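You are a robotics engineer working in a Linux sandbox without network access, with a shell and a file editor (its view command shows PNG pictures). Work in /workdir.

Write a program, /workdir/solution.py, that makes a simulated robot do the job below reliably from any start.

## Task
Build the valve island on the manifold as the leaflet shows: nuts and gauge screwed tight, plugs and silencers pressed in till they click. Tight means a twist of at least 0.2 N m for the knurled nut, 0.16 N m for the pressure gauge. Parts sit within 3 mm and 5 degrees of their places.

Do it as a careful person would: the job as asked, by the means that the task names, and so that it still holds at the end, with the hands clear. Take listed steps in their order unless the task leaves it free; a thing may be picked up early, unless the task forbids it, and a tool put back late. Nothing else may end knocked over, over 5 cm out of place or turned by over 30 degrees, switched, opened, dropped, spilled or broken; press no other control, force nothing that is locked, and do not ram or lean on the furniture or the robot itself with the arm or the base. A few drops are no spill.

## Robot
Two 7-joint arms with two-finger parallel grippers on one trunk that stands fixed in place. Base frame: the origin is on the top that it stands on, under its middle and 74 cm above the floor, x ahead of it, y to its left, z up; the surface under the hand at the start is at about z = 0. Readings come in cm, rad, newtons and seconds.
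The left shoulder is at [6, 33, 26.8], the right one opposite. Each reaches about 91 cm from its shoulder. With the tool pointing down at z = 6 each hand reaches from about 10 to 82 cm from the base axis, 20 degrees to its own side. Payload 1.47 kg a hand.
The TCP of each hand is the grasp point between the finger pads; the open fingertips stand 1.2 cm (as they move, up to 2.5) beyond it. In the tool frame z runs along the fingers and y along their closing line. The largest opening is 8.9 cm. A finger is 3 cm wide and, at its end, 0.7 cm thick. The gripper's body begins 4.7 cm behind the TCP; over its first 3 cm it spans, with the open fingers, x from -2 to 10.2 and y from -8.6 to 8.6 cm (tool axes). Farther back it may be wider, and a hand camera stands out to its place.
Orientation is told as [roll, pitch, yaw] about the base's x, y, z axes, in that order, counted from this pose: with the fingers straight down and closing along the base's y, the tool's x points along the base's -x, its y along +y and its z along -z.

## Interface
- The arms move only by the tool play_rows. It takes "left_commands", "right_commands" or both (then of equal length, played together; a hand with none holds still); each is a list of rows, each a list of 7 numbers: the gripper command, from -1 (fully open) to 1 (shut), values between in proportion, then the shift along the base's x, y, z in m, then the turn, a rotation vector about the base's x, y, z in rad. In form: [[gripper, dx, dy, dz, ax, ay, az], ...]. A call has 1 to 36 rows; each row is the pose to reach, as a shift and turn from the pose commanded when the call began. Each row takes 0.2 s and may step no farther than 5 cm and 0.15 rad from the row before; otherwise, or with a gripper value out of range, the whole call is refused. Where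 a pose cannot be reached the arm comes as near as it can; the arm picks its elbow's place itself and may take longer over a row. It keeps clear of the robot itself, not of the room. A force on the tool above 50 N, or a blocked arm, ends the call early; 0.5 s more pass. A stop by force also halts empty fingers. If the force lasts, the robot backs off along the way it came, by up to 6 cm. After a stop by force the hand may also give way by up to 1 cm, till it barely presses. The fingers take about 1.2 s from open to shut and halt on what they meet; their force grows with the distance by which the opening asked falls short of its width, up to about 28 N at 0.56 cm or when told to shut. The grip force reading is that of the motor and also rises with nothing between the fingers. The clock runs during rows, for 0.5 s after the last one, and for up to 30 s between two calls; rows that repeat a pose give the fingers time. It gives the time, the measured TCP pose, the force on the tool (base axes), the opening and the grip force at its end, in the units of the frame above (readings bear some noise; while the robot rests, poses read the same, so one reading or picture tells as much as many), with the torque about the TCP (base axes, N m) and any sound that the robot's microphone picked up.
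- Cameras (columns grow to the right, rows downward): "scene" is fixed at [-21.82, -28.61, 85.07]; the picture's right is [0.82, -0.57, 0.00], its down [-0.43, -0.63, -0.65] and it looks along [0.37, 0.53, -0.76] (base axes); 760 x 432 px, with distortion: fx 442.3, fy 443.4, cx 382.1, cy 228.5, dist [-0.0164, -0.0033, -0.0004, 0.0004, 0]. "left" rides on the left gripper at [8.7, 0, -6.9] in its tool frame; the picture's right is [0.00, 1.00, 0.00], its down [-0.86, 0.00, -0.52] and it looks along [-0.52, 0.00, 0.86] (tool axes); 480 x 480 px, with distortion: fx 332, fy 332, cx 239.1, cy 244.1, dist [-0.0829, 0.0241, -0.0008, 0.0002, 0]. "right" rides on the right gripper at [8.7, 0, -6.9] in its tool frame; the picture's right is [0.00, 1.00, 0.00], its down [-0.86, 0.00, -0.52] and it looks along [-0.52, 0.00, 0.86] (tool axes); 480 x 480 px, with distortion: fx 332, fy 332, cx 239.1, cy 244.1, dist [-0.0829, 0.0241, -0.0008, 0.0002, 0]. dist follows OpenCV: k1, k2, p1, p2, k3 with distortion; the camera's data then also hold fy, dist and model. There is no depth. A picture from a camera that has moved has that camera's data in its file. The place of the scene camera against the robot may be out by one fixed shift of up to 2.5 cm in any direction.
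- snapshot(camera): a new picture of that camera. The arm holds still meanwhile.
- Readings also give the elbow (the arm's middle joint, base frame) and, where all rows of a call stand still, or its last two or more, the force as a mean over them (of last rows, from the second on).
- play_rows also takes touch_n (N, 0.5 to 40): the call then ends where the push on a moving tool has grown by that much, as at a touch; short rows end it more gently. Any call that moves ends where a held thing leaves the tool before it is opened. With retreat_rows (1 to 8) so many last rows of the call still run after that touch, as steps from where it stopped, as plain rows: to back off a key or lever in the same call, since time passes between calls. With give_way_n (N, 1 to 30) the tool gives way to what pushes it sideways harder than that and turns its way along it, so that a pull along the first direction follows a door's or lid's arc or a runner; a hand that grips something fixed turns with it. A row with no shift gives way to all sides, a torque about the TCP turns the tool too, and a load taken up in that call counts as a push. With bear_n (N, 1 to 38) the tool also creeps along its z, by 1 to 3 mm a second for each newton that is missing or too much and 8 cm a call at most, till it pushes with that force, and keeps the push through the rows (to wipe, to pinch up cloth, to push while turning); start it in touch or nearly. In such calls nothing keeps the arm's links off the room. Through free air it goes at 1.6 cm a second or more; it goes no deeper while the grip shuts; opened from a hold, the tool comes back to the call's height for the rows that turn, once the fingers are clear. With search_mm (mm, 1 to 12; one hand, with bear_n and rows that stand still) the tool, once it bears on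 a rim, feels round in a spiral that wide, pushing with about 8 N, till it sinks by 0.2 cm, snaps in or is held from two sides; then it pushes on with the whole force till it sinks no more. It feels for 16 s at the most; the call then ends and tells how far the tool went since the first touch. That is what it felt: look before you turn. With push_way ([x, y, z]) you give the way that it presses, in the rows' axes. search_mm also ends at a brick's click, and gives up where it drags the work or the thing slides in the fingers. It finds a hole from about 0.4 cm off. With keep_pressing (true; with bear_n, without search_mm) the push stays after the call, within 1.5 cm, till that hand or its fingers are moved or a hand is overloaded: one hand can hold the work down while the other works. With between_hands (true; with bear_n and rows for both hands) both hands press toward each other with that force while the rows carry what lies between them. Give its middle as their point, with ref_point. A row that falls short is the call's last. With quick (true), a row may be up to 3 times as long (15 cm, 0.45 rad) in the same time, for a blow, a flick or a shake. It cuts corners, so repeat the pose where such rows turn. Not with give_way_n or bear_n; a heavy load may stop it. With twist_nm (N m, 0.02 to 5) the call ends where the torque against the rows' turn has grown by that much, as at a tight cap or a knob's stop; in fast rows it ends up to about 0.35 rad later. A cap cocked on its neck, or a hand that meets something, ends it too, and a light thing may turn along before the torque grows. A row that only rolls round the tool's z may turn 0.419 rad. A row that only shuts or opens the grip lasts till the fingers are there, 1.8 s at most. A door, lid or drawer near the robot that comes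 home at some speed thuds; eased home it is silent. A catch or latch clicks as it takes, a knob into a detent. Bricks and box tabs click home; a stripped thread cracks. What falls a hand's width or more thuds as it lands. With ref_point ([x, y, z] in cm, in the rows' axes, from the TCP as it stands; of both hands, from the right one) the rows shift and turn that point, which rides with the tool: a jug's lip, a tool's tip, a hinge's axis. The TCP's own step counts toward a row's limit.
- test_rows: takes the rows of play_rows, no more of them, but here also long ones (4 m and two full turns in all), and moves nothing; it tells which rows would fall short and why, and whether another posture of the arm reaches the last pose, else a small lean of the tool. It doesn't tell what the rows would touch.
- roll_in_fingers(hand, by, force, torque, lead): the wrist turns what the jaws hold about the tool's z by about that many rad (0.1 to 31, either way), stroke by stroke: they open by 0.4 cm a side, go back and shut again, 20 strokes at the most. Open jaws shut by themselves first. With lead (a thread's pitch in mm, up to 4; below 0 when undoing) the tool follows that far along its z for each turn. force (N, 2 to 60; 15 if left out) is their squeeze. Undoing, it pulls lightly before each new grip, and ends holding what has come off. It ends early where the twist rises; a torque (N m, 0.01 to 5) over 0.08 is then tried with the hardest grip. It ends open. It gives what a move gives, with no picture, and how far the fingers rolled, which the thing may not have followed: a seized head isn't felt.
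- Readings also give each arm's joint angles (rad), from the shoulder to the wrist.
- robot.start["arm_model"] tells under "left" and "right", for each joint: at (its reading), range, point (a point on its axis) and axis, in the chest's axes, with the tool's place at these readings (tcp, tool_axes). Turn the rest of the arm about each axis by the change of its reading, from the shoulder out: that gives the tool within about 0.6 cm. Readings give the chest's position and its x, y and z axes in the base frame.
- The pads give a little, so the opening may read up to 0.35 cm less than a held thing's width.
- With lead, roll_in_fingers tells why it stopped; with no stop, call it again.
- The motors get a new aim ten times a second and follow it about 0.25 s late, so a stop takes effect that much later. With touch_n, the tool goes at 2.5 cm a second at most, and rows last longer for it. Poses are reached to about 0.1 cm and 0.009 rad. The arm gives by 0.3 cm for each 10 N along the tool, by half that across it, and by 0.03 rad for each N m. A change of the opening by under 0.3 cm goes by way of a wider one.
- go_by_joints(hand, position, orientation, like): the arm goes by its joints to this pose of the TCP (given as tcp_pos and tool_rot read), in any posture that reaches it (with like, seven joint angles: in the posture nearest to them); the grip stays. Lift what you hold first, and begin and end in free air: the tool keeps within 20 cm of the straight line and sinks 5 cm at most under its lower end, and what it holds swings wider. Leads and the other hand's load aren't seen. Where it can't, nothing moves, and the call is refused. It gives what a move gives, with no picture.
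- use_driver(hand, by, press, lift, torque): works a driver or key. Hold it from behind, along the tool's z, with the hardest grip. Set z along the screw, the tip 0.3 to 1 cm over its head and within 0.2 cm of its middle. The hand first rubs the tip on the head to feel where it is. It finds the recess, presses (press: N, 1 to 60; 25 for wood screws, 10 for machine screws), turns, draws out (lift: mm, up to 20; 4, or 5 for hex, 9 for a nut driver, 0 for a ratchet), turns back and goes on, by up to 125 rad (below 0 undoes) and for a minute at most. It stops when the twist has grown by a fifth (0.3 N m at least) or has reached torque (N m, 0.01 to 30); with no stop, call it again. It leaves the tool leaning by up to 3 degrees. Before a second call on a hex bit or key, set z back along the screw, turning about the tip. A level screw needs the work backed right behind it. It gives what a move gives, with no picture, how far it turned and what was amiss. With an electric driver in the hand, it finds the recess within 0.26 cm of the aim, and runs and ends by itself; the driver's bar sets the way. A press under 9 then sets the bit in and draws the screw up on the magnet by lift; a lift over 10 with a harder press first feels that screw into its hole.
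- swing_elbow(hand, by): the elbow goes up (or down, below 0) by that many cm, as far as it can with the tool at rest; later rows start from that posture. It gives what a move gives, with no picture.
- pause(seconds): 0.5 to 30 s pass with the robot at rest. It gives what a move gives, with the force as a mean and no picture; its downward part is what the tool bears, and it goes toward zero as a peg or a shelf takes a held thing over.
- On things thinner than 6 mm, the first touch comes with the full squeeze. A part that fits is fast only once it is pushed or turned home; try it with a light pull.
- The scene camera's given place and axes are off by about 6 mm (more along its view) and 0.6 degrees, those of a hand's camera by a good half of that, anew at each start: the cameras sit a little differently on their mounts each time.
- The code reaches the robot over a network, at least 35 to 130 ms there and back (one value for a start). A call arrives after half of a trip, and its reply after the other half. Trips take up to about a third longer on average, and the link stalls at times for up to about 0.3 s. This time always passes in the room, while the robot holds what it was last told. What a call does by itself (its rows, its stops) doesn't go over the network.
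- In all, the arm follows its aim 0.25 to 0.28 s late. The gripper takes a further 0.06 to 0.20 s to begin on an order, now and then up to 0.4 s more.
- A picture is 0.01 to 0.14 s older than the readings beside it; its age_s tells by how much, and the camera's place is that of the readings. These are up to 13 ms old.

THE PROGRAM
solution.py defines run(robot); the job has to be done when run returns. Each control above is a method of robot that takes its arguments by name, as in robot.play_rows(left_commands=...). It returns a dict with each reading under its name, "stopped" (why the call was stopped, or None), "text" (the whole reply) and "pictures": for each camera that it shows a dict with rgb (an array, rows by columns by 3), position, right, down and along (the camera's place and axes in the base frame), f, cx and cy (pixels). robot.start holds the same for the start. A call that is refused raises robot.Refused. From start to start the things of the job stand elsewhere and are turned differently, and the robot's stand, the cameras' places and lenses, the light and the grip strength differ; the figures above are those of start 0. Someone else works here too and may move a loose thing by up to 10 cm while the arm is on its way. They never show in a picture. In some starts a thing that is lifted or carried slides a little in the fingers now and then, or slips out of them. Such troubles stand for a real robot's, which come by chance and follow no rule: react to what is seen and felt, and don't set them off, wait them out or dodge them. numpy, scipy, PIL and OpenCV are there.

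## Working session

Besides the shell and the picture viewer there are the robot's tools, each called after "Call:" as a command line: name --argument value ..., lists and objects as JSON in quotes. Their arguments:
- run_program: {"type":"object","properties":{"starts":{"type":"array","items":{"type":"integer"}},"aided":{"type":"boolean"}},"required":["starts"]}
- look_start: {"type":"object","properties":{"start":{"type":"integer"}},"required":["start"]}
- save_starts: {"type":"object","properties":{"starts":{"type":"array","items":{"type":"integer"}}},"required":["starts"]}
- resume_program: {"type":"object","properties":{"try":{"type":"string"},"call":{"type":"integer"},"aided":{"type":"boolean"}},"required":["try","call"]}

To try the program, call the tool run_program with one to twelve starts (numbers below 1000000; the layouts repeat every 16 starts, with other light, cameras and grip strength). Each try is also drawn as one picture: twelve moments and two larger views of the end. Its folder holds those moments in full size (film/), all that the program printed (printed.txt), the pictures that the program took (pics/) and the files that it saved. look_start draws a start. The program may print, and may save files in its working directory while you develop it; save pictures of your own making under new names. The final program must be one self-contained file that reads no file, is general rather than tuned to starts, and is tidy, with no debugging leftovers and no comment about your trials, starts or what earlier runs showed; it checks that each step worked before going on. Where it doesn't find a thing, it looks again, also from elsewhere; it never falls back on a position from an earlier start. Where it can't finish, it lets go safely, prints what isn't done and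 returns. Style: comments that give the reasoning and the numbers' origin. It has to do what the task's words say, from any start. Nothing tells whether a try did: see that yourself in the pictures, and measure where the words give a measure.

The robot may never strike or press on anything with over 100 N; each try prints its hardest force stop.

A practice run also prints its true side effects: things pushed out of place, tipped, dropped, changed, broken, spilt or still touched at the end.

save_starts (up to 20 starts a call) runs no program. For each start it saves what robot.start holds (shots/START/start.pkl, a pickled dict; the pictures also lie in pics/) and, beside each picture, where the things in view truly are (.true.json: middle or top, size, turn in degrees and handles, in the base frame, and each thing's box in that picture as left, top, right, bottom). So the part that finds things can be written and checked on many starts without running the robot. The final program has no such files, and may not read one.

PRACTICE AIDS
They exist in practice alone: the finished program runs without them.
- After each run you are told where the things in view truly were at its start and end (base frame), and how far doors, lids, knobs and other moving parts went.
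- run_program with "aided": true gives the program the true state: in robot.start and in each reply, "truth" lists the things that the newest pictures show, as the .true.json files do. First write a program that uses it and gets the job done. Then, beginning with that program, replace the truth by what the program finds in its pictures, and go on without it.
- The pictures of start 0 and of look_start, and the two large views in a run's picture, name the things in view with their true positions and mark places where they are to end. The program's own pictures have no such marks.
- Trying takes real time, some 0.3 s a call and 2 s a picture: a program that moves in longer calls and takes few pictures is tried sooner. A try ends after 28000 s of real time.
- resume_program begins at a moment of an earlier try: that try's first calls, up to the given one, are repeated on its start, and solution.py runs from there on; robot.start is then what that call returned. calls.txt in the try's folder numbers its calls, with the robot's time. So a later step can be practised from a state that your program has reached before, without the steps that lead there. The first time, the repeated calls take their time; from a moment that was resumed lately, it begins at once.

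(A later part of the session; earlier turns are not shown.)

```bash
cd /workdir; wc -l dev/src/*; cat dev/src/00_head* dev/src/05_debug* dev/src/10_geometry* dev/src/20_arm*
```

```text
    21 dev/src/00_head.py
    29 dev/src/05_debug.py
   155 dev/src/10_geometry.py
   179 dev/src/20_arm.py
   115 dev/src/30_picture.py
    52 dev/src/32_colours.py
   151 dev/src/33_shapes.py
    63 dev/src/35_kinds.py
    99 dev/src/36_manifold.py
    62 dev/src/38_edges.py
   157 dev/src/39_match.py
   125 dev/src/40_room.py
   316 dev/src/50_motion.py
   122 dev/src/60_survey.py
   217 dev/src/70_grasps.py
   378 dev/src/80_handling.py
   276 dev/src/85_job.py
    19 dev/src/90_run.py
  2536 total
"""Builds the valve island that the leaflet shows."""
import collections
import contextlib
import functools
import itertools
import math
import re

import cv2
import numpy as np
from scipy import ndimage
from scipy.optimize import least_squares
from scipy.sparse import csgraph
from scipy.spatial import cKDTree
from scipy.spatial.transform import Rotation


class Trouble(Exception):
    """A step did not work out. Whoever catches this looks again and tries another way."""


import pickle, time, os, traceback
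np.set_printoptions(precision=2, suppress=True, linewidth=200)
_LOG = [None]; _N = [0]; _T = [0.0]; _VERBOSE = False
def log(*a):
    if _LOG[0] is None: _LOG[0] = open('log.txt', 'w')
    _LOG[0].write('%6.1f ' % _T[0] + ' '.join(('%.2f' % v) if isinstance(v, (float, np.floating)) else str(v) for v in a) + '\n'); _LOG[0].flush()
def log_reply(hand, what):
    L = hand.cell.reply; h = hand.name; _T[0] = L['time']
    extra = [l for l in L['text'].split('\n') if not l.startswith(('time', 'left_', 'right_', 'chest', 'left joints', 'right joints', 'head pan', 'stopped', 'truth'))]
    log('    ', h[0], what, L[h + '_tcp_pos'], 'err', hand.pose[:3, 3] - hand.aim[:3, 3], 'F', L[h + '_ft_force'], 'Tz', L[h + '_torque'][2], 'op', L[h + '_opening'], L[h + '_grip_force'], 'q3,7', L[h + '_joint angles'][2], L[h + '_joint angles'][6], (L['stopped'] or '')[:110], str(extra)[:300] if extra else '')
def log_picture(cell, name, reply, why, picture):
    d = {k: v for k, v in cell.reply.items() if k not in ('text', 'pictures', 'arm_model')}
    p = dict(reply['pictures'][name]); p['rgb'] = cv2.imencode('.png', p['rgb'])[1]
    d.update(truth=reply.get('truth'), pic=p, cam=name, why=why, pose=picture.pose, hold=[(h.held and KINDS.index(h.held.kind), h.hold) for h in cell.hands])
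    pickle.dump(d, open('p%03d_%s.pkl' % (_N[0], why.replace(' ', '_')), 'wb')); log('   picture', _N[0], name, why); picture.number = _N[0]; picture.truth = reply.get('truth'); _N[0] += 1
def log_pose(T):
    return '%s yaw %.1f tilt %.1f' % (T[:3, 3], math.degrees(yaw_of(T)), math.degrees(tilt_of(T)))


def log_truth(part, picture, pose=None):
    pose = part.pose if pose is None else pose
    mid = apply(pose, part.kind.shape.middle)
    near = [t for t in getattr(picture, 'truth', None) or [] if all(w in t['name'] for w in part.kind.name.split())]
    if not near: return ''
    t = min(near, key=lambda t: np.linalg.norm(mid - t['centre']))
    return 'TRUTH off %s dyaw %.1f tilt %.1f/%s' % (mid - t['centre'], math.degrees(wrap(yaw_of(pose) - math.radians(t['yaw'] + 90))), math.degrees(tilt_of(pose)), t['tilt'])
def log_plan(plan):
    if plan.hand is None: return 'no plan'
    return '%s cost %.1f w%.1f ' % (plan.hand.name, plan.cost, plan.faces.width) + ' | '.join('%.1f at %s lean %.0f open %.1f q %s' % (a.cost, a.way[0][:3, 3], math.degrees(lean_of(a.way[0])), a.opening, a.joints) for a in plan.accesses)
# --------------------------------------------------------------------------------------
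# Poses are 4 x 4 matrices, lengths are in cm and angles in rad.
# --------------------------------------------------------------------------------------
X, Y, Z = np.eye(3)
FINGERS_DOWN = np.diag([-1.0, 1.0, -1.0, 1.0])  # the tool at roll = pitch = yaw = 0


def turn(axis, angle):
    """Pose (or a stack of them) that turns about a unit axis through the origin."""
    angle = np.asarray(angle, float)[..., None, None]
    x, y, z = axis
    k = np.array([[0, -z, y, 0], [z, 0, -x, 0], [-y, x, 0, 0], [0, 0, 0, 0]], float)
    return np.eye(4) + np.sin(angle) * k + (1 - np.cos(angle)) * (k @ k)


def shift(vector):
    """Pose (or a stack of them) that shifts by a vector."""
    vector = np.asarray(vector, float)
    pose = np.tile(np.eye(4), vector.shape[:-1] + (1, 1))
    pose[..., :3, 3] = vector
    return pose


def turn_by(rotation_vector):
    angle = np.linalg.norm(rotation_vector)
    return turn(np.asarray(rotation_vector) / angle, angle) if angle > 1e-12 else np.eye(4)


def turn_about(point, rotation_vector):
    return shift(point) @ turn_by(rotation_vector) @ shift(-np.asarray(point, float))


def flat(x, y, z=0.0, yaw=0.0):
    """Pose of something that stands upright."""
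    return shift((x, y, z)) @ turn(Z, yaw)


def frame(x_axis, y_axis, z_axis, origin=(0, 0, 0)):
    pose = shift(origin)
    pose[:3, :3] = np.column_stack([x_axis, y_axis, z_axis])
    return pose


def pointing(z_axis, origin=(0, 0, 0)):
    """Some pose whose z axis lies along the given direction."""
    z_axis = unit(z_axis)
    x_axis = unit(np.cross(Y if abs(z_axis[1]) < 0.9 else X, z_axis))
    return frame(x_axis, np.cross(z_axis, x_axis), z_axis, origin)


def inverse(pose):
    return np.linalg.inv(pose)


def apply(pose, points):
    """Points (n x 3, or one) taken through a pose or through each of a stack of poses."""
    points = np.asarray(points, float)
    if points.ndim == 1:
        return pose[..., :3, :3] @ points + pose[..., :3, 3]
    return points @ np.swapaxes(pose[..., :3, :3], -1, -2) + pose[..., None, :3, 3]


def unit(vector):
    vector = np.asarray(vector, float)
    return vector / np.maximum(np.linalg.norm(vector, axis=-1, keepdims=True), 1e-12)


def wrap(angle):
    return (angle + math.pi) % (2 * math.pi) - math.pi


def yaw_of(pose):
    return math.atan2(pose[1, 0], pose[0, 0])


def tilt_of(pose):
    """Angle between a pose's z axis and the vertical."""
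    return np.arccos(np.clip(pose[..., 2, 2], -1, 1))


def lean_of(tool):
    """Angle between the fingers and straight down."""
    return math.pi - tilt_of(tool)


def difference(goal, pose):
    """Shift and rotation vector (base axes) that take a pose to the goal."""
    spin = Rotation.from_matrix(goal[..., :3, :3] @ np.swapaxes(pose[..., :3, :3], -1, -2))
    return goal[..., :3, 3] - pose[..., :3, 3], spin.as_rotvec()


def moved(pose, by=(0, 0, 0), spin=(0, 0, 0)):
    """The pose shifted, and turned about its own origin, both in base axes."""
    return shift(by) @ turn_about(pose[:3, 3], spin) @ pose


def tool_pose(position, roll=0.0, pitch=0.0, yaw=0.0):
    """Pose of the tool from its position and orientation as the robot tells them."""
    return shift(position) @ turn(Z, yaw) @ turn(Y, pitch) @ turn(X, roll) @ FINGERS_DOWN


class Solid:
    """Something to keep clear of: a box or an upright cylinder, and the gap that it is owed."""

    def __init__(self, pose, half, gap, cylinder=False):
        self.pose, self.half, self.gap, self.cylinder = pose, np.array(half, float), gap, cylinder
        self.to_own = inverse(pose)
        extent = np.abs(pose[:3, :3]) @ self.half + gap
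        self.low, self.high = pose[:3, 3] - extent, pose[:3, 3] + extent

    @classmethod
    def between(cls, low, high, gap, pose=np.eye(4), cylinder=False):
        low, high = np.array(low, float), np.array(high, float)
        return cls(pose @ shift((low + high) / 2), (high - low) / 2, gap, cylinder)

    @classmethod
    def capsule(cls, a, b, radius):
        a, b = np.array(a, float), np.array(b, float)
        return cls(pointing(b - a, (a + b) / 2), (0, 0, np.linalg.norm(b - a) / 2), radius)

    def distance(self, points):
        """How far the points are outside the solid and its gap; below 0 within."""
        own = np.abs(apply(self.to_own, points))
        x, y, z = (own[..., i] - self.half[i] for i in range(3))
        if self.cylinder:
            x, y = np.hypot(own[..., 0], own[..., 1]) - self.half[0], -np.inf
        outside = np.sqrt(np.maximum(x, 0) ** 2 + np.maximum(y, 0) ** 2 + np.maximum(z, 0) ** 2)
        return outside + np.minimum(np.maximum(np.maximum(x, y), z), 0) - self.gap


AMPLE = 3.0  # more clearance than this makes no difference to a choice


def clearance(centres, radii, solids):
    """Least distance from each of n sets of balls (n x m x 3) to the solids, AMPLE at most."""
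    least = np.full(len(centres), AMPLE)
    reach = radii[:, None] + AMPLE
    low, high = centres.min(0) - reach, centres.max(0) + reach
    for solid in solids:
        near = ((high > solid.low) & (low < solid.high)).all(1)
        if near.any():
            least = np.minimum(least, (solid.distance(centres[:, near]) - radii[near]).min(1))
    return least


def balls_along(a, b, radius):
    """Rows [x, y, z, radius] of balls that fill a capsule to within a seventh of its radius."""
    count = math.ceil(np.linalg.norm(np.subtract(b, a)) / radius) + 1
    return np.column_stack([np.linspace(a, b, count), np.full(count, radius)])


def moved_balls(pose, balls):
    return np.column_stack([apply(pose, balls[:, :3]), balls[:, 3]])


# --------------------------------------------------------------------------------------
# The robot's shape and kinematics. Sizes not given with the task are measured off pictures.
# --------------------------------------------------------------------------------------
FULL_OPENING = 8.9

# Capsules round the right arm's links with all joints at 0, from the arm's foot:
# (joints before the link, one end, other end, radius). The left arm is its mirror image.
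LINKS = (
    (0, (0, 0, 0), (0, 0, 15), 5.2), (1, (0, 0, 15), (0, 0, 26.7), 5.0),
    (2, (0, 0, 26.7), (0, 7.5, 26.7), 5.0), (2, (0, 7.5, 26.7), (0, 7.5, 38), 5.0),
    (2, (0, 7.5, 38), (0, 0, 38), 5.0), (2, (0, 0, 38), (0, 0, 45), 4.8),
    (3, (0, 0, 45), (0, 0, 50), 4.6), (3, (0, 0, 50), (5.25, 0, 56), 4.6),
    (4, (5.25, 0, 56), (5.25, -7.5, 56), 4.6), (4, (5.25, -7.5, 56), (-2.5, -7.5, 63), 4.6),
    (4, (-2.5, -7.5, 63), (-2.5, 0, 63), 4.6), (4, (-2.5, 0, 63), (-2.5, 0, 74), 4.6),
    (5, (-2.5, 0, 74), (-2.5, -6, 82), 3.8), (5, (-2.5, -6, 82), (-2.5, -6, 90.3), 3.8),
    (6, (-2.5, -6, 90.3), (-2.5, 2, 90.3), 4.5), (6, (-2.5, 1, 90.3), (-10.1, 0, 90), 4.5),
    (6, (-10.1, 0, 88.5), (-10.1, 0, 97), 4.5), (7, (-10.1, 0, 97), (-10.1, 0, 102), 4.2),
)
ROBOT_GAP = 1.2  # the robot itself stops about 1 cm short of its own body

# Foot, neck, bracket and pole of the mast between the arms, and the arms' foot plates and cables.
FIXED_BODY = [
    Solid.between((-5, -5, 0), (5, 5, 4), 0.9, cylinder=True),
    Solid.between((-3.6, -3.6, 4), (3.6, 3.6, 8.5), 0.9, cylinder=True),
    Solid.between((-11, -2.8, 8.4), (7.4, 2.8, 10.7), 0.5),
    Solid.capsule((-0.3, 0, 10.6), (-21, 0, 80), 1.7 + ROBOT_GAP),
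] + [solid for y in (-33, 33) for solid in (
    Solid.between((-0.4, y - 6.4, 0), (12.4, y + 6.4, 1.0), 0.6, cylinder=True),
    Solid.between((-5, y - 3, 0), (2, y + 3, 5), ROBOT_GAP))]
# The arms' columns stay where they are, whatever the joints do.
COLUMNS = [Solid.capsule((6, y, 0), (6, y, 26.7), 5.2 + ROBOT_GAP) for y in (-33, 33)]

MAST_BALLS = np.vstack([
    balls_along((0, 0, 1), (0, 0, 3), 5.0), balls_along((0, 0, 4), (0, 0, 8), 3.8),
    balls_along((-10, 0, 9.5), (5, 0, 9.5), 3.3), balls_along((-0.3, 0, 10.6), (-21, 0, 80), 2.4)])
FOOT_BALLS = np.array([(6 + 4.6 * math.cos(a), y + 4.6 * math.sin(a), 0.5, 2.0)
                       for a in np.arange(16) * math.pi / 8 for y in (-33, 33)]
                      + [(x, y, 3, 3.0) for x in (-3, 0) for y in (-33, 33)])


def fingertip(opening):
    """How far the fingertips stand beyond the TCP: they swing on 5.5 cm links."""
    return math.sqrt(5.5 ** 2 - (opening / 2 - 0.82) ** 2) - 2.98


@functools.lru_cache(maxsize=None)
def hand_balls(opening):
    """Balls that fill the gripper and its camera, in the tool's frame."""
    tip, pad = fingertip(opening), opening / 2
    hinge = (0, min(pad + 4.4, 7.9), tip - 7.1)
    finger = np.vstack([
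        balls_along((-1.15, pad + 0.35, tip - 0.35), (1.15, pad + 0.35, tip - 0.35), 0.38),
        *(balls_along((x, pad + 0.35, tip - 0.8), (x, pad + 0.35, tip - 3.6), 0.42)
          for x in (-1.15, 1.15)),
        balls_along((0, pad + 0.7, tip - 1.5), (0, pad + 0.9, tip - 4.2), 0.85),
        balls_along((0, pad + 1.6, tip - 4.9), hinge, 0.85),
        balls_along(hinge, (0, 4, -8.5), 1.0),
        [(0, 2.6, -7.4, 2.7), (0, 1.5, -10.5, 3.8), (0, 1.5, -14, 3.8), (-4, 1, -9.9, 2.0)]])
    middle = [(0, 0, -7.4, 2.7), (8.9, 0, -8.2, 2.2), (6, 0, -10.3, 1.5), (0, 5, -16.5, 1.6)]
    return np.vstack([finger, finger * (1, -1, 1, 1), middle])


# A few large balls round the same gripper do for keeping it off the robot's own arms.
HAND_HULL = np.array([(0, 0, -1, 3.5), (0, 4.5, -5.5, 3.2), (0, -4.5, -5.5, 3.2), (0, 0, -10, 5.4),
                      (8.9, 0, -8.2, 3.2)])

# Ways of holding the arm, in order of preference: (third joint, wrist turned over). With the
# third joint at 0 the arm lies in one upright plane, which takes the least room.
POSTURES = ((0.0, False), (0.6, False), (-0.6, False), (0.5, True), (-0.5, True),
            (1.2, False), (-1.2, False))


class Kinematics:
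    """One arm's joints and links, for whole stacks of poses at a time."""

    def __init__(self, start, name):
        model = start["arm_model"][name]
        chest = frame(*start["chest axes"], start["chest position"])
        self.limits = np.array(model["range"]) + (0.06, -0.06)
        self.points = apply(chest, model["point"])
        self.axes = unit(np.array(model["axis"]) @ chest[:3, :3].T)
        tool = chest @ frame(*model["tool_axes"], model["tcp"])
        tool[:3, :3] = Rotation.from_matrix(tool[:3, :3]).as_matrix()

        # The model is given at the present readings: turn it back to all joints at 0.
        back = self.links(-np.array([model["at"]]))[:, 0]
        self.axes = np.array([pose[:3, :3] @ axis for pose, axis in zip(back, self.axes)])
        self.points = np.array([apply(pose, point) for pose, point in zip(back, self.points)])
        self.tool = back[7] @ tool
        self.foot = self.points[0] * (1, 1, 0)
        self.side = np.sign(self.foot[1])
        mirror = (1, -self.side, 1)
        self.capsules = [(link, self.foot + np.multiply(a, mirror),
                          self.foot + np.multiply(b, mirror), radius)
                         for link, a, b, radius in LINKS]
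        balls = [(link, ball) for link, a, b, radius in self.capsules
                 for ball in balls_along(a, b, radius)]
        balls += [(8, (*apply(self.tool, ball[:3]), ball[3])) for ball in HAND_HULL]
        self.ball_link = np.array([link for link, _ in balls])
        self.ball = np.array([ball for _, ball in balls])

    def links(self, joints):
        """For n sets of joint angles, how each of the 8 links has moved (8 x n x 4 x 4)."""
        poses = [np.tile(np.eye(4), (len(joints), 1, 1))]
        for point, axis, angle in zip(self.points, self.axes, joints.T):
            own = turn(axis, angle)
            own[:, :3, 3] = point - own[:, :3, :3] @ point
            poses.append(poses[-1] @ own)
        return np.array(poses)

    def forward(self, joints):
        return self.links(np.atleast_2d(joints))[7] @ self.tool

    def solve(self, goals, posture=POSTURES[0], seed=None):
        """Joint angles for a stack of tool poses, by damped Newton steps; and which are valid."""
        third, turned_over = posture
        if seed is None:
            wrist = apply(goals, (0, 0, -24)) - self.foot
            joints = np.tile([0, -0.2, third, 2.2, 0, 1.1, 0], (len(goals), 1))
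            joints[:, 0] = np.arctan2(wrist[:, 1], wrist[:, 0]) * self.axes[0, 2] - third
            if turned_over:
                joints[:, 4:6] = (math.copysign(2.7, -third), -1.0)
            own = inverse(self.forward(joints)) @ goals
            joints[:, 6] = np.arctan2(own[:, 1, 0] - own[:, 0, 1], own[:, 0, 0] + own[:, 1, 1])
            joints[:, 6] *= np.sign(self.axes[6] @ self.tool[:3, 2])
        else:
            joints = np.array(np.broadcast_to(seed, (len(goals), 7)))
        free = [0, 1, 3, 4, 5, 6]
        lever = 20.0  # cm per rad, to weigh turns against shifts
        open_ = np.arange(len(goals))
        for _ in range(25):
            links = self.links(joints[open_])
            tools = links[7] @ self.tool
            by, spin = difference(goals[open_], tools)
            error = np.hstack([by, lever * spin])
            axes = np.stack([links[i][:, :3, :3] @ self.axes[i] for i in free], 1)
            points = np.stack([apply(links[i], self.points[i]) for i in free], 1)
            rates = np.concatenate([np.cross(axes, tools[:, None, :3, 3] - points), lever * axes], 2)
            step = np.linalg.solve(rates @ rates.transpose(0, 2, 1) + 0.3 * np.eye(6),
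                                   rates @ error[..., None])[..., 0]
            step *= np.minimum(1, 0.5 / np.maximum(np.abs(step).max(1, keepdims=True), 1e-9))
            joints[np.ix_(open_, free)] += step
            open_ = open_[np.abs(error).max(1) > 0.005]
            if not len(open_):
                break
        middle = self.limits.mean(1)
        joints = middle + wrap(joints - middle)
        valid = ((joints > self.limits[:, 0]) & (joints < self.limits[:, 1])).all(1)
        valid &= joints[:, 3] > 0.75  # the elbow is straight at 0.4 and goes soft and slow near it
        valid[open_] = False
        return joints, valid

    def centres(self, joints):
        """Where the balls that fill the links are, for n sets of joint angles (n x m x 3)."""
        links = self.links(joints)
        return np.concatenate([apply(links[min(link, 7)], self.ball[self.ball_link == link, :3])
                               for link in range(9)], 1)

    def clearance(self, joints, solids):
        """Least distance of the links from the solids, and of the wrist and hand from the arm."""
        centres = self.centres(joints)
        radii, link = self.ball[:, 3], self.ball_link
        moving = (link >= 2) & (link <= 7)
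        least = clearance(centres[:, moving], radii[moving], solids)
        for inner, outer in ((link <= 2, link >= 6), ((link == 3) | (link == 4), link == 8)):
            apart = np.linalg.norm(centres[:, inner, None] - centres[:, None, outer], axis=-1)
            apart -= radii[inner, None] + radii[outer] + 0.3
            least = np.minimum(least, apart.min((1, 2)))
        return least

    def solids(self, joints):
        """The arm at these joint angles, as the other arm has to see it."""
        links = self.links(np.array([joints]))[:, 0]
        solids = [Solid.capsule(apply(links[link], a), apply(links[link], b), radius + ROBOT_GAP)
                  for link, a, b, radius in self.capsules]
        return solids + [Solid(links[7] @ self.tool @ shift(ball[:3]), (0, 0, 0), ball[3] + 2.5)
                         for ball in HAND_HULL]
```

```bash
cd /workdir; cat dev/src/50_motion* dev/src/70_grasps*
```

```text
# --------------------------------------------------------------------------------------
# Moving
# --------------------------------------------------------------------------------------
TRAVEL_GAP = 0.8  # kept on top of each solid's own gap where the arm goes fast
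CAMERA_DOWN = 0.54  # the tool's pitch at which its camera looks straight down


def effort(change):
    """Rough cost of a change of the joint angles, in rad of the large joints."""
    return np.linalg.norm(change * (1, 1, 1, 1, 0.6, 0.6, 0.4), axis=-1)


class Hand:
    """One arm with its gripper and camera."""

    def __init__(self, cell, name):
        self.cell, self.name = cell, name
        start = cell.robot.start
        self.arm = Kinematics(start, name)
        self.aim = self.pose  # the pose last commanded, which rows count from
        self.asked = self.opening  # the opening last commanded
        self.held = self.faces = None  # the part in the fingers, and the faces that they hold
        self.hold = np.eye(4)  # that part's pose in the tool's frame,
        self.sure = True  # unless it has not been found there by sight or by feel
        self.refusals = 0  # grips given up in a row because the picture didn't bear them out
        self.mount = inverse(self.pose) @ camera_pose(start["pictures"][name])
        self.table_colour = None
        self.parked = False
        self.shunned = []  # joint angles that the arm failed to get to

    def reading(self, key):
        return self.cell.reply[f"{self.name}_{key}"]

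    @property
    def pose(self):
        return tool_pose(self.reading("tcp_pos"), *self.reading("tool_rot"))

    @property
    def joints(self):
        return np.array(self.reading("joint angles"))

    @property
    def opening(self):
        return float(np.clip(self.reading("opening"), 0, FULL_OPENING))

    @property
    def force(self):
        return np.array(self.cell.reply.get(f"{self.name}_mean force", self.reading("ft_force")))

    @property
    def other(self):
        return next(hand for hand in self.cell.hands if hand is not self)

    def balls(self, loaded=True):
        """Balls that fill the gripper and what it holds, in the tool's frame."""
        balls = hand_balls(round(self.opening, 1))
        if self.held is None or not loaded:
            return balls
        return np.vstack([balls, moved_balls(self.hold, self.held.kind.balls)])

    def surroundings(self, without=(), other_joints=None):
        """Everything that this arm has to keep clear of."""
        joints = self.other.joints if other_joints is None else other_joints
        return self.cell.room.solids(without) + self.other.arm.solids(joints)

    # ---- rows ----

    def play(self, steps, **options):
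        """Plays (opening, pose) steps as rows. Returns why the call stopped early, or None."""
        rows = []
        for opening, pose in steps:
            by, spin = difference(pose, self.aim)
            rows.append([float(v) for v in (1 - 2 * opening / FULL_OPENING, *by / 100, *spin)])
        begin, self.parked = self.aim, False
        reply = self.cell.take(self.cell.robot.play_rows(**{f"{self.name}_commands": rows}, **options))
        stopped = reply["stopped"]
        row = re.search(r"row (\d+)", stopped or "")
        self.rows_done = min(int(row.group(1)), len(steps)) if row else len(steps)
        self.asked, end = steps[self.rows_done - 1]
        if stopped and "on the row's line" in stopped:
            way = unit(end[:3, 3] - begin[:3, 3])
            self.aim = moved(end, way * (way @ (self.pose[:3, 3] - end[:3, 3])))
        elif stopped or "out of reach" in reply["text"]:
            self.aim, stopped = self.pose, stopped or "out of reach"
        else:
            self.aim = end
        log_reply(self, 'rows%d %s' % (len(rows), options or ''))  #DBG
        self.check_load()
        return stopped

    def check_load(self):
        """Fingers that have lost their part go on shutting."""
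        if self.held is not None and self.opening < self.faces.width - 0.6:
            kind, self.held = self.held.kind, None
            self.cell.lost.append((kind, self.pose[:3, 3]))
            raise Trouble(f"the {kind.name} has slipped out of the fingers")

    def line(self, *goals, step=2.5, rest=0, **options):
        """Goes straight to each pose, by `step` cm a row at the most, then rests for some rows."""
        poses = []
        for begin, goal in zip((self.aim, *goals), goals):
            by, spin = difference(goal, begin)
            count = max(1, math.ceil(np.linalg.norm(by) / step), math.ceil(np.linalg.norm(spin) / 0.13))
            poses += [moved(begin, by * part, spin * part) for part in np.arange(1, count + 1) / count]
        steps = [(self.asked, pose) for pose in poses + poses[-1:] * rest]
        for first in range(0, len(steps), 36):
            stopped = self.play(steps[first:first + 36], **options)
            if stopped:
                return stopped
        return None

    def nudge(self, by, **options):
        return self.line(moved(self.aim, by), **options)

    def grip(self, opening):
        """Opens or shuts the fingers. A row that does nothing else lasts till they are there."""
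        if abs(opening - self.asked) > 0.05:
            self.play([(opening, self.aim)] * 2)

    def settle(self, goal):
        """Takes up the 0.1 to 0.2 cm by which the joints stick short of a pose in free air.

        They move in steps of about 0.06 cm at the tool, so less than that is left alone.
        """
        for _ in range(3):
            by, spin = difference(goal, self.pose)
            if np.linalg.norm(by[:2]) < 0.06 and np.linalg.norm(spin) < 0.006:
                break
            self.line(moved(self.aim, 0.75 * by, 0.75 * spin), rest=1)

    # ---- travel by the joints ----

    def slack(self, joints, solids, balls):
        """Least clearance of the links and of these balls on the tool, for sets of joint angles."""
        centres = apply(self.arm.forward(joints), balls[:, :3])
        return np.minimum(self.arm.clearance(joints, solids), clearance(centres, balls[:, 3], solids))

    def leg_is_clear(self, begin, end, solids):
        """Whether the joints can go evenly from one set of angles to another."""
        # 60 cm is about the longest lever: no point moves more than 1.2 cm between samples.
        count = math.ceil(np.abs(end - begin) @ (60, 60, 40, 45, 30, 30, 10) / 1.2 / 1.5) + 2
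        slack = self.slack(np.linspace(begin, end, count), solids, self.balls())
        # An end that lies in a tight place may be left or reached, but not by a tighter one.
        ramp = 0.05 * np.arange(count)
        need = np.minimum(np.minimum(slack[0] + ramp, slack[-1] + ramp[::-1]) - 0.15, TRAVEL_GAP)
        return bool((slack >= need).all())

    @staticmethod
    def tucked(base_angle, roll=0.0, shoulder=-0.62, third=0.0):
        """Joint angles with the arm drawn in and the hand pointing down from about 41 cm."""
        elbow = 1.5 - 0.92 * shoulder
        return np.array([base_angle - third, shoulder, third, elbow, 0, math.pi - shoulder - elbow, roll])

    def route(self, goal, solids):
        """The quickest clear way to the goal: straight, or by way of higher or drawn-in postures.

        Legs are only checked once they lie on the quickest way that is left.
        """
        begin = self.joints
        ends, vias = np.array([begin, goal]), []
        for joints in ends:
            raised = shift([(0, 0, 5), (0, 0, 11), (0, 0, 22)]) @ self.arm.forward(joints)
            found, valid = self.arm.solve(raised, seed=joints)
            vias += list(found[valid])
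        bearings = ends[:, 0] + 0.7 * ends[:, 2]
        for part, shoulder, third in itertools.product((0, 0.5, 1), (-0.62, -0.1), (0, 0.6, -0.6)):
            weights = (1 - part, part)
            vias.append(self.tucked(bearings @ weights, ends[:, 6] @ weights, shoulder, third))
        vias = np.array(vias + [self.tucked(0.0)])
        inside = ((vias > self.arm.limits[:, 0]) & (vias < self.arm.limits[:, 1])).all(1)
        nodes = np.vstack([ends, vias[inside & (self.slack(vias, solids, self.balls()) > TRAVEL_GAP)]])
        costs, clear = 0.7 + effort(nodes[:, None] - nodes), set()
        for _ in range(200):
            before = csgraph.dijkstra(costs, indices=1, return_predecessors=True)[1]
            if before[0] < 0:
                break
            path = [0]
            while path[-1] != 1:
                path.append(before[path[-1]])
            for a, b in zip(path, path[1:]):
                if (a, b) not in clear and not self.leg_is_clear(nodes[a], nodes[b], solids):
                    costs[a, b] = costs[b, a] = np.inf
                    break
                clear.add((a, b))
            else:
                return nodes[path]
        return None

    def travel(self, goal):
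        """Goes through free air to these joint angles."""
        path = self.route(goal, self.surroundings())
        self.shunned.append(goal)
        if path is None:
            raise Trouble(f"the {self.name} arm finds no clear way")
        self.parked = False
        for begin, end in zip(path, path[1:]):
            self.follow(begin, end)
        self.shunned.pop()

    def reluctance(self, joints):
        """Extra cost for joint angles near those that the arm has failed to get to."""
        return sum(5.0 * (effort(joints - failed) < 0.25) for failed in self.shunned)

    def follow(self, begin, end):
        """Goes along a leg, halved till go_by_joints takes each piece as it is.

        It would seek another way for a tool that strays 20 cm from the line or sinks by 5 cm,
        and it may refuse to tip a load far in one go.
        """
        tools = self.arm.forward(np.linspace(begin, end, 9))
        way = tools[:, :3, 3]
        stray = np.linalg.norm(way - np.linspace(way[0], way[-1], 9), axis=1).max()
        steady = self.held is None or (tools[:, 2, :3] @ tools[0, 2, :3]).min() > math.cos(0.6)
        if stray < 14 and way[:, 2].min() > min(way[0, 2], way[-1, 2]) - 3 and steady and self.go(end):
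            return
        if effort(end - begin) < 0.15:
            raise Trouble(f"the {self.name} arm is refused its way")
        self.follow(begin, (begin + end) / 2)
        self.follow((begin + end) / 2, end)

    def go(self, joints):
        """One call of go_by_joints. Returns False if that is refused."""
        pose = self.arm.forward(joints)[0]
        angles = Rotation.from_matrix((pose @ FINGERS_DOWN)[:3, :3]).as_euler("xyz")
        try:
            reply = self.cell.take(self.cell.robot.go_by_joints(
                hand=self.name, position=pose[:3, 3].tolist(), orientation=angles.tolist(),
                like=joints.tolist()))
        except self.cell.robot.Refused:
            log('   refused', self.name, self.held is not None, self.joints, joints, traceback.format_exc()[-60:].strip())  #DBG
            return False
        self.aim = self.pose if reply["stopped"] else pose
        log_reply(self, 'go dq %.2f' % np.abs(self.joints - joints).max())  #DBG
        self.check_load()
        if reply["stopped"]:
            raise Trouble(f"the {self.name} arm stopped on its way: {reply['stopped']}")
        if np.abs(self.joints - joints).max() > 0.8:
            raise Trouble(f"the {self.name} arm took another posture than the one asked")
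        return True

    def parking_place(self):
        """Joint angles out of the other arm's way: drawn in and as far outward as there is room."""
        places = np.array([self.tucked(angle) for angle in (-1.1, -0.8, -0.4, 0.0)])
        room = self.slack(places, self.cell.room.solids(), hand_balls(FULL_OPENING))
        return places[np.argmax(room > TRAVEL_GAP) if (room > TRAVEL_GAP).any() else -1]

    def park(self):
        if not self.parked:
            self.travel(self.parking_place())
            self.parked = True

    def reach_any(self, goals, costs):
        """Travels to the cheapest of some poses that it can get to, and tells which that is."""
        solids, options = self.surroundings(), []
        for rank, posture in enumerate(POSTURES):
            joints, valid = self.arm.solve(goals, posture)
            index = np.flatnonzero(valid)
            if len(index):
                slack = self.slack(joints[index], solids, self.balls())
                total = (costs[index] + 0.5 * min(rank, 2) + effort(joints[index] - self.joints)
                         + self.reluctance(joints[index]))
                options += [(cost + 0.3 * (AMPLE - room), i, joints[i])
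                            for cost, room, i in zip(total, slack, index) if room > TRAVEL_GAP]
        for _, i, joints in sorted(options, key=lambda option: option[0])[:6]:
            if self.route(joints, solids) is not None:
                self.travel(joints)
                return i
        raise Trouble(f"the {self.name} arm can't get there")

    # ---- the camera ----

    def view(self, point, distance, leans=(0, 0.25, -0.25, 0.5, -0.5), unlike=(), why=""):
        """Pictures a point from some distance, with the camera as upright as there is room for.

        It turns the camera away from how it was turned for the pictures in `unlike`.
        """
        self.other.park()
        goals, costs = [], []
        for lean, yaw in itertools.product(leans, np.arange(16) * math.pi / 8):
            tool = tool_pose((0, 0, 0), pitch=CAMERA_DOWN + lean, yaw=yaw)
            goals.append(moved(tool, point - apply(tool @ self.mount, (0, 0, distance))))
            alike = max([0] + [tool[:3, 1] @ picture.tool[:3, 1] for picture in unlike])
            costs.append(5 * abs(lean - leans[0]) + 5 * alike)
        # The mast and the arms' columns should not stand in the line of sight.
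        eyes = (np.array(goals) @ self.mount)[:, None, :3, 3]
        sight = point + np.linspace(5 / distance, 1, 15)[:, None] * (eyes - point)
        hidden = AMPLE - clearance(sight, np.zeros(15), FIXED_BODY + COLUMNS)
        self.reach_any(np.array(goals), costs + 1.5 * hidden)
        return self.look(why)

    def snapshot(self, why=""):
        reply = self.cell.robot.snapshot(camera=self.name)
        picture = Picture(reply["pictures"][self.name], self.pose, self.mount)
        log_picture(self.cell, self.name, reply, why, picture)  #DBG
        return picture

    def look(self, why=""):
        """A picture from where the hand is, with the robot masked and the colours balanced."""
        picture = self.snapshot(why)
        self.hide_robot(picture)
        self.balance(picture)
        return picture

    def balance(self, picture):
        room = self.cell.room
        self.table_colour = picture.balance(room.expected(picture, room.parts), self.table_colour)

    def hide_robot(self, picture):
        picture.hide(np.vstack([MAST_BALLS, FOOT_BALLS]))
        for hand in self.cell.hands:
            arm, balls = hand.arm, hand.balls(loaded=False)
            links = np.column_stack([arm.centres(hand.joints[None])[0], arm.ball[:, 3] + 0.3])
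            picture.hide(links[arm.ball_link < (6 if hand is self else 9)])
            picture.hide(moved_balls(hand.pose, balls) + (0, 0, 0, 0.08))


# --------------------------------------------------------------------------------------
# Choosing a hand, a grasp and the arm's posture. Costs are in points: a plain grasp from
# above in the open has about 1, and one that is only just possible about 10.
# --------------------------------------------------------------------------------------
class Faces:
    """Two opposite sides of a part that the pads can hold, and the patch that both offer."""

    def __init__(self, middle, axis, width, patch, cost=0.0, best=0.0):
        self.pose = shift(middle) @ {"x": turn(Z, math.pi / 2), "y": np.eye(4),
                                     "z": turn(X, math.pi / 2)}[axis]
        self.width, self.half, self.cost = width, np.array(patch) / 2, cost
        self.best = best * X  # where on the patch the grip does most good


# Long parts are held between their middle and their hole. The other pairs of faces serve to
# right a part that lies on its side.
VALVE_FACES = [Faces((0, 0, 1.49), "y", 2.56, (8.36, 2.98), best=1.0),
               Faces((-2.7, 0, 1.49), "z", 2.98, (2.4, 2.56), cost=1)]
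FACES = {
    BLUE_VALVE: VALVE_FACES, GOLD_VALVE: VALVE_FACES,
    COIL: [Faces((0, 0, 1.38), "y", 2.79, (7.58, 2.75), best=0.9),
           Faces((0, 0, 1.38), "z", 2.75, (7.58, 2.79), cost=1)],
    PLUG: [Faces((0, 0, 1.98), "y", 2.2, (2.4, 2.39)),
           Faces((-0.535, 0, 2.0), "x", 3.47, (1.2, 1.2), cost=2),
           Faces((0, 0, 1.585), "z", 3.17, (0.75, 1.15), cost=2)],
    NUT: [Faces((0, 0, 1.05), "y", 2.5, (0, 1.1))],
    SILENCER: [Faces((0, 0, 2.8), "y", 1.6, (0, 2.8))],
    GAUGE: [Faces((0, 0, 2.9), "y", 4.2, (0, 1.7))],
}


def plane_grid(half, counts):
    x, z = np.meshgrid(*(np.linspace(-h, h, n) for h, n in zip(half, counts)))
    return np.column_stack([x.ravel(), np.zeros(x.size), z.ravel()])


class Grasps:
    """Ways of holding a part: the tool's poses in its frame, with their faces and costs.

    Grasps of one group differ only in where the pads lie, not in how the tool is turned.
    """

    def __init__(self, tools, faces, costs, groups, leeway=0.1):
        self.tools, self.faces = np.array(tools), np.array(faces)
        self.leeway = leeway  # clearance to spare for a grasp that comes out a little different
        self.costs, self.groups = np.array(costs, float), np.array(groups)
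        self.widths = np.array([pair.width for pair in faces])


@functools.lru_cache(maxsize=None)
def grasps_for(kind):
    """Grasps from all round each pair of faces, rated by how much of them the pads cover."""
    rows, groups, body = [], itertools.count(), kind.solid(np.eye(4), 0.3)
    for faces in FACES[kind]:
        patch = plane_grid(faces.half, (25, 15))
        tips = plane_grid(faces.half + (0.9, 0.2), (11 if faces.half[0] else 7, 13))
        most = min(1.0, 2.7 / max(2 * faces.half[0], 0.1))
        balls = hand_balls(faces.width + 1.2)
        palm = balls[balls[:, 2] < -2]
        for angle, side in itertools.product(np.arange(24) * math.pi / 12, (0, math.pi)):
            tool = turn(Y, angle) @ FINGERS_DOWN @ turn(Z, side)
            across, _, along = np.moveaxis((patch - tips[:, None]) @ tool[:3, :3], -1, 0)
            covered = (np.abs(across) < 1.35) & (along < 0) & (along > -3.2)
            share = np.minimum(covered.mean(1) / most, 1)
            weights = covered / np.maximum(covered.sum(1, keepdims=True), 1)
            costs = (faces.cost + 2.5 * (1 - share) + 0.5 * np.abs((weights * across).sum(1))
                     + 0.25 * np.linalg.norm(weights @ patch - faces.best, axis=1))
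            tools = faces.pose @ shift(tips) @ tool @ shift(-fingertip(faces.width) * Z)
            good = (share > 0.28) & (clearance(apply(tools, palm[:, :3]), palm[:, 3], [body]) > 0)
            group = next(groups)
            rows += [(tools[i], faces, costs[i], group) for i in np.flatnonzero(good)]
    return Grasps(*zip(*rows))


def same_poses(kind, pose):
    """The poses that a part may be taken to have: a round one can be held at any spin."""
    count = 1 if not kind.round else 16 if abs(pose[2, 2]) > 0.99 else 2
    return pose @ turn(Z, np.arange(count) * math.tau / count)


# A way of getting at a part: its pose, the tool's poses from the part out to where it hovers,
# the joint angles there, and how far the fingers stand open.
Access = collections.namedtuple("Access", "cost place way joints opening")


class Site:
    """Where a part is taken or left: the poses that it may have there, and the hand's way out,
    which rises straight up and then draws back along the fingers."""

    def __init__(self, places, rise, back, margins=(0.8, 0.5), lean_cost=0.5):
        self.places, self.rise, self.back = places, rise, back
        self.margins = margins  # by how much the fingers stand wider than the part, best first
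        self.lean_cost = lean_cost

    def ways(self, tools):
        risen = shift(self.rise * Z) @ tools
        return np.array([tools, risen, risen @ shift(-self.back / 2 * Z), risen @ shift(-self.back * Z)])

    def hand_costs(self, grasps, solids, most_lean, worth_trying=True):
        """Cost and opening for each grasp at each place, as far as the hand alone goes."""
        leans = np.arccos(np.clip(-grasps.tools[:, :3, 2] @ self.places[:, 2, :3].T, -1, 1))
        level = np.abs(grasps.tools[:, :3, 1] @ self.places[:, 2, :3].T) < 0.1
        costs, openings = np.full(leans.shape, np.inf), np.zeros(leans.shape)
        for width, (rank, margin) in itertools.product(set(grasps.widths), enumerate(self.margins)):
            wanted = (worth_trying & (grasps.widths == width))[:, None]
            index, place = np.nonzero(wanted & level & (leans < most_lean) & np.isinf(costs))
            ways = self.ways(self.places[place] @ grasps.tools[index])
            slack = way_slack(ways, width, width + margin, solids, grasps.leeway)
            index, place, slack = (values[slack > grasps.leeway] for values in (index, place, slack))
            lean = leans[index, place]
            costs[index, place] = (0.7 * rank + 1.2 * np.maximum(0.5 - slack, 0)
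                                   + 2 * lean ** 2 + self.lean_cost * (lean > 0.1))
            openings[index, place] = width + margin
        return costs, openings

    def accesses(self, hand, kind, grasps, chosen, hand_costs, solids):
        """The hand's best access for each of the chosen grasps that has one."""
        row, place = np.nonzero(np.isfinite(hand_costs[0][chosen]))
        index = chosen[row]
        ways = self.ways(self.places[place] @ grasps.tools[index])
        costs, joints = arm_costs(hand, ways)
        costs += hand_costs[0][index, place]
        found, load = {}, kind.balls
        for i in np.argsort(costs)[:np.isfinite(costs).sum()]:
            if index[i] not in found:
                carried = apply(ways[2:, i] @ inverse(grasps.tools[index[i]]), load[:, :3])
                if clearance(carried, load[:, 3], solids).min() > 0:
                    found[index[i]] = Access(costs[i], self.places[place[i]], ways[:, i], joints[i],
                                             hand_costs[1][index[i], place[i]])
        return found


def way_slack(ways, width, opening, solids, needed):
    """Least clearance of the hand along each of some ways, shut on a width or open."""
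    balls = np.vstack([hand_balls(width), hand_balls(opening)])
    tips = balls[:, 2] > fingertip(opening) - 0.5
    slack = np.full(ways.shape[1], AMPLE)
    # Most ways fail at the fingertips, so those are tried first.
    for tools, some in [(ways[0], balls[tips])] + [(tools, hand_balls(opening)) for tools in ways]:
        alive = np.flatnonzero(slack > needed)
        if len(alive):
            slack[alive] = np.minimum(slack[alive], clearance(
                apply(tools[alive], some[:, :3]), some[:, 3], solids + COLUMNS))
    return slack


def strain(joints):
    """Cost of a posture. The robot swings the elbow once the last joint is beyond 1.7 rad; the
    arm is soft when stretched and near itself when folded; a straight wrist has to whirl."""
    elbow, wrist, roll = joints[..., 3], np.abs(joints[..., 5]), np.abs(joints[..., 6])
    return (1.5 * np.maximum(roll - 1.7, 0) + 4 * np.maximum(1.2 - elbow, 0)
            + 12 * np.maximum(elbow - 2.97, 0) + 10 * np.maximum(0.35 - wrist, 0))


def arm_costs(hand, ways, postures=POSTURES):
    """Cost of the arm's best posture for each of some ways, and its joint angles at their ends."""
    solids = hand.surroundings(other_joints=hand.other.parking_place())
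    costs, ends = np.full(ways.shape[1], np.inf), np.zeros((ways.shape[1], 7))
    for posture in postures:
        base = 2 * abs(posture[0]) + 1.5 * posture[1]
        index = np.flatnonzero(costs > base)
        joints, worst = None, np.zeros(len(index))
        for tools in ways:
            if not len(index):
                break
            last = joints
            joints, valid = hand.arm.solve(tools[index], posture, seed=last)
            if last is not None:
                valid &= np.abs(joints - last).max(1) < 0.9
            index, joints, worst = index[valid], joints[valid], worst[valid]
            if len(index):
                slack = hand.arm.clearance(joints, solids)
                worst = np.maximum(worst, strain(joints) + 0.5 * (AMPLE - slack))
                index, joints, worst = (values[slack > 0.3] for values in (index, joints, worst))
        if len(index):
            total = base + worst + 0.25 * effort(joints - hand.joints) + hand.reluctance(joints)
            better = total < costs[index]
            costs[index[better]], ends[index[better]] = total[better], joints[better]
    return costs, ends


# A hand with its access to each of one or two sites, by the same grasp.
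Plan = collections.namedtuple("Plan", "cost hand faces accesses")
NO_PLAN = Plan(np.inf, None, None, None)


def plan_grasp(hands, kind, grasps, sites, solids):
    """The best hand and grasp that serve at all these sites. Leaning ones are slow to go
    through, so they are only tried where no plain one does well."""
    best = NO_PLAN
    for most_lean, enough in ((0.1, 3.5), (0.6, 5.0), (1.6, np.inf)):
        totals, rated = grasps.costs, []
        for site in sites:
            rated.append(site.hand_costs(grasps, solids, most_lean, totals < best.cost))
            totals = totals + rated[-1][0].min(1)
        # Of each group the best one, and another that keeps its distance from it.
        chosen = []
        for group in np.unique(grasps.groups[totals < best.cost]):
            members = np.flatnonzero((grasps.groups == group) & (totals < best.cost))
            members = members[np.argsort(totals[members])]
            apart = np.linalg.norm(grasps.tools[members, :3, 3] - grasps.tools[members[0], :3, 3], axis=1)
            chosen += [members[0], *members[apart > 2.0][:1]]
        for hand in hands:
            left, found = np.array(chosen, int), []
            for site, costs in zip(sites, rated):
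                found.append(site.accesses(hand, kind, grasps, left, costs, solids))
                left = np.array(list(found[-1]), int)
            for index in left:
                accesses = [by_grasp[index] for by_grasp in found]
                cost = grasps.costs[index] + sum(access.cost for access in accesses)
                if cost < best.cost:
                    best = Plan(cost, hand, grasps.faces[index], accesses)
        if best.cost < enough:
            break
    return best
```

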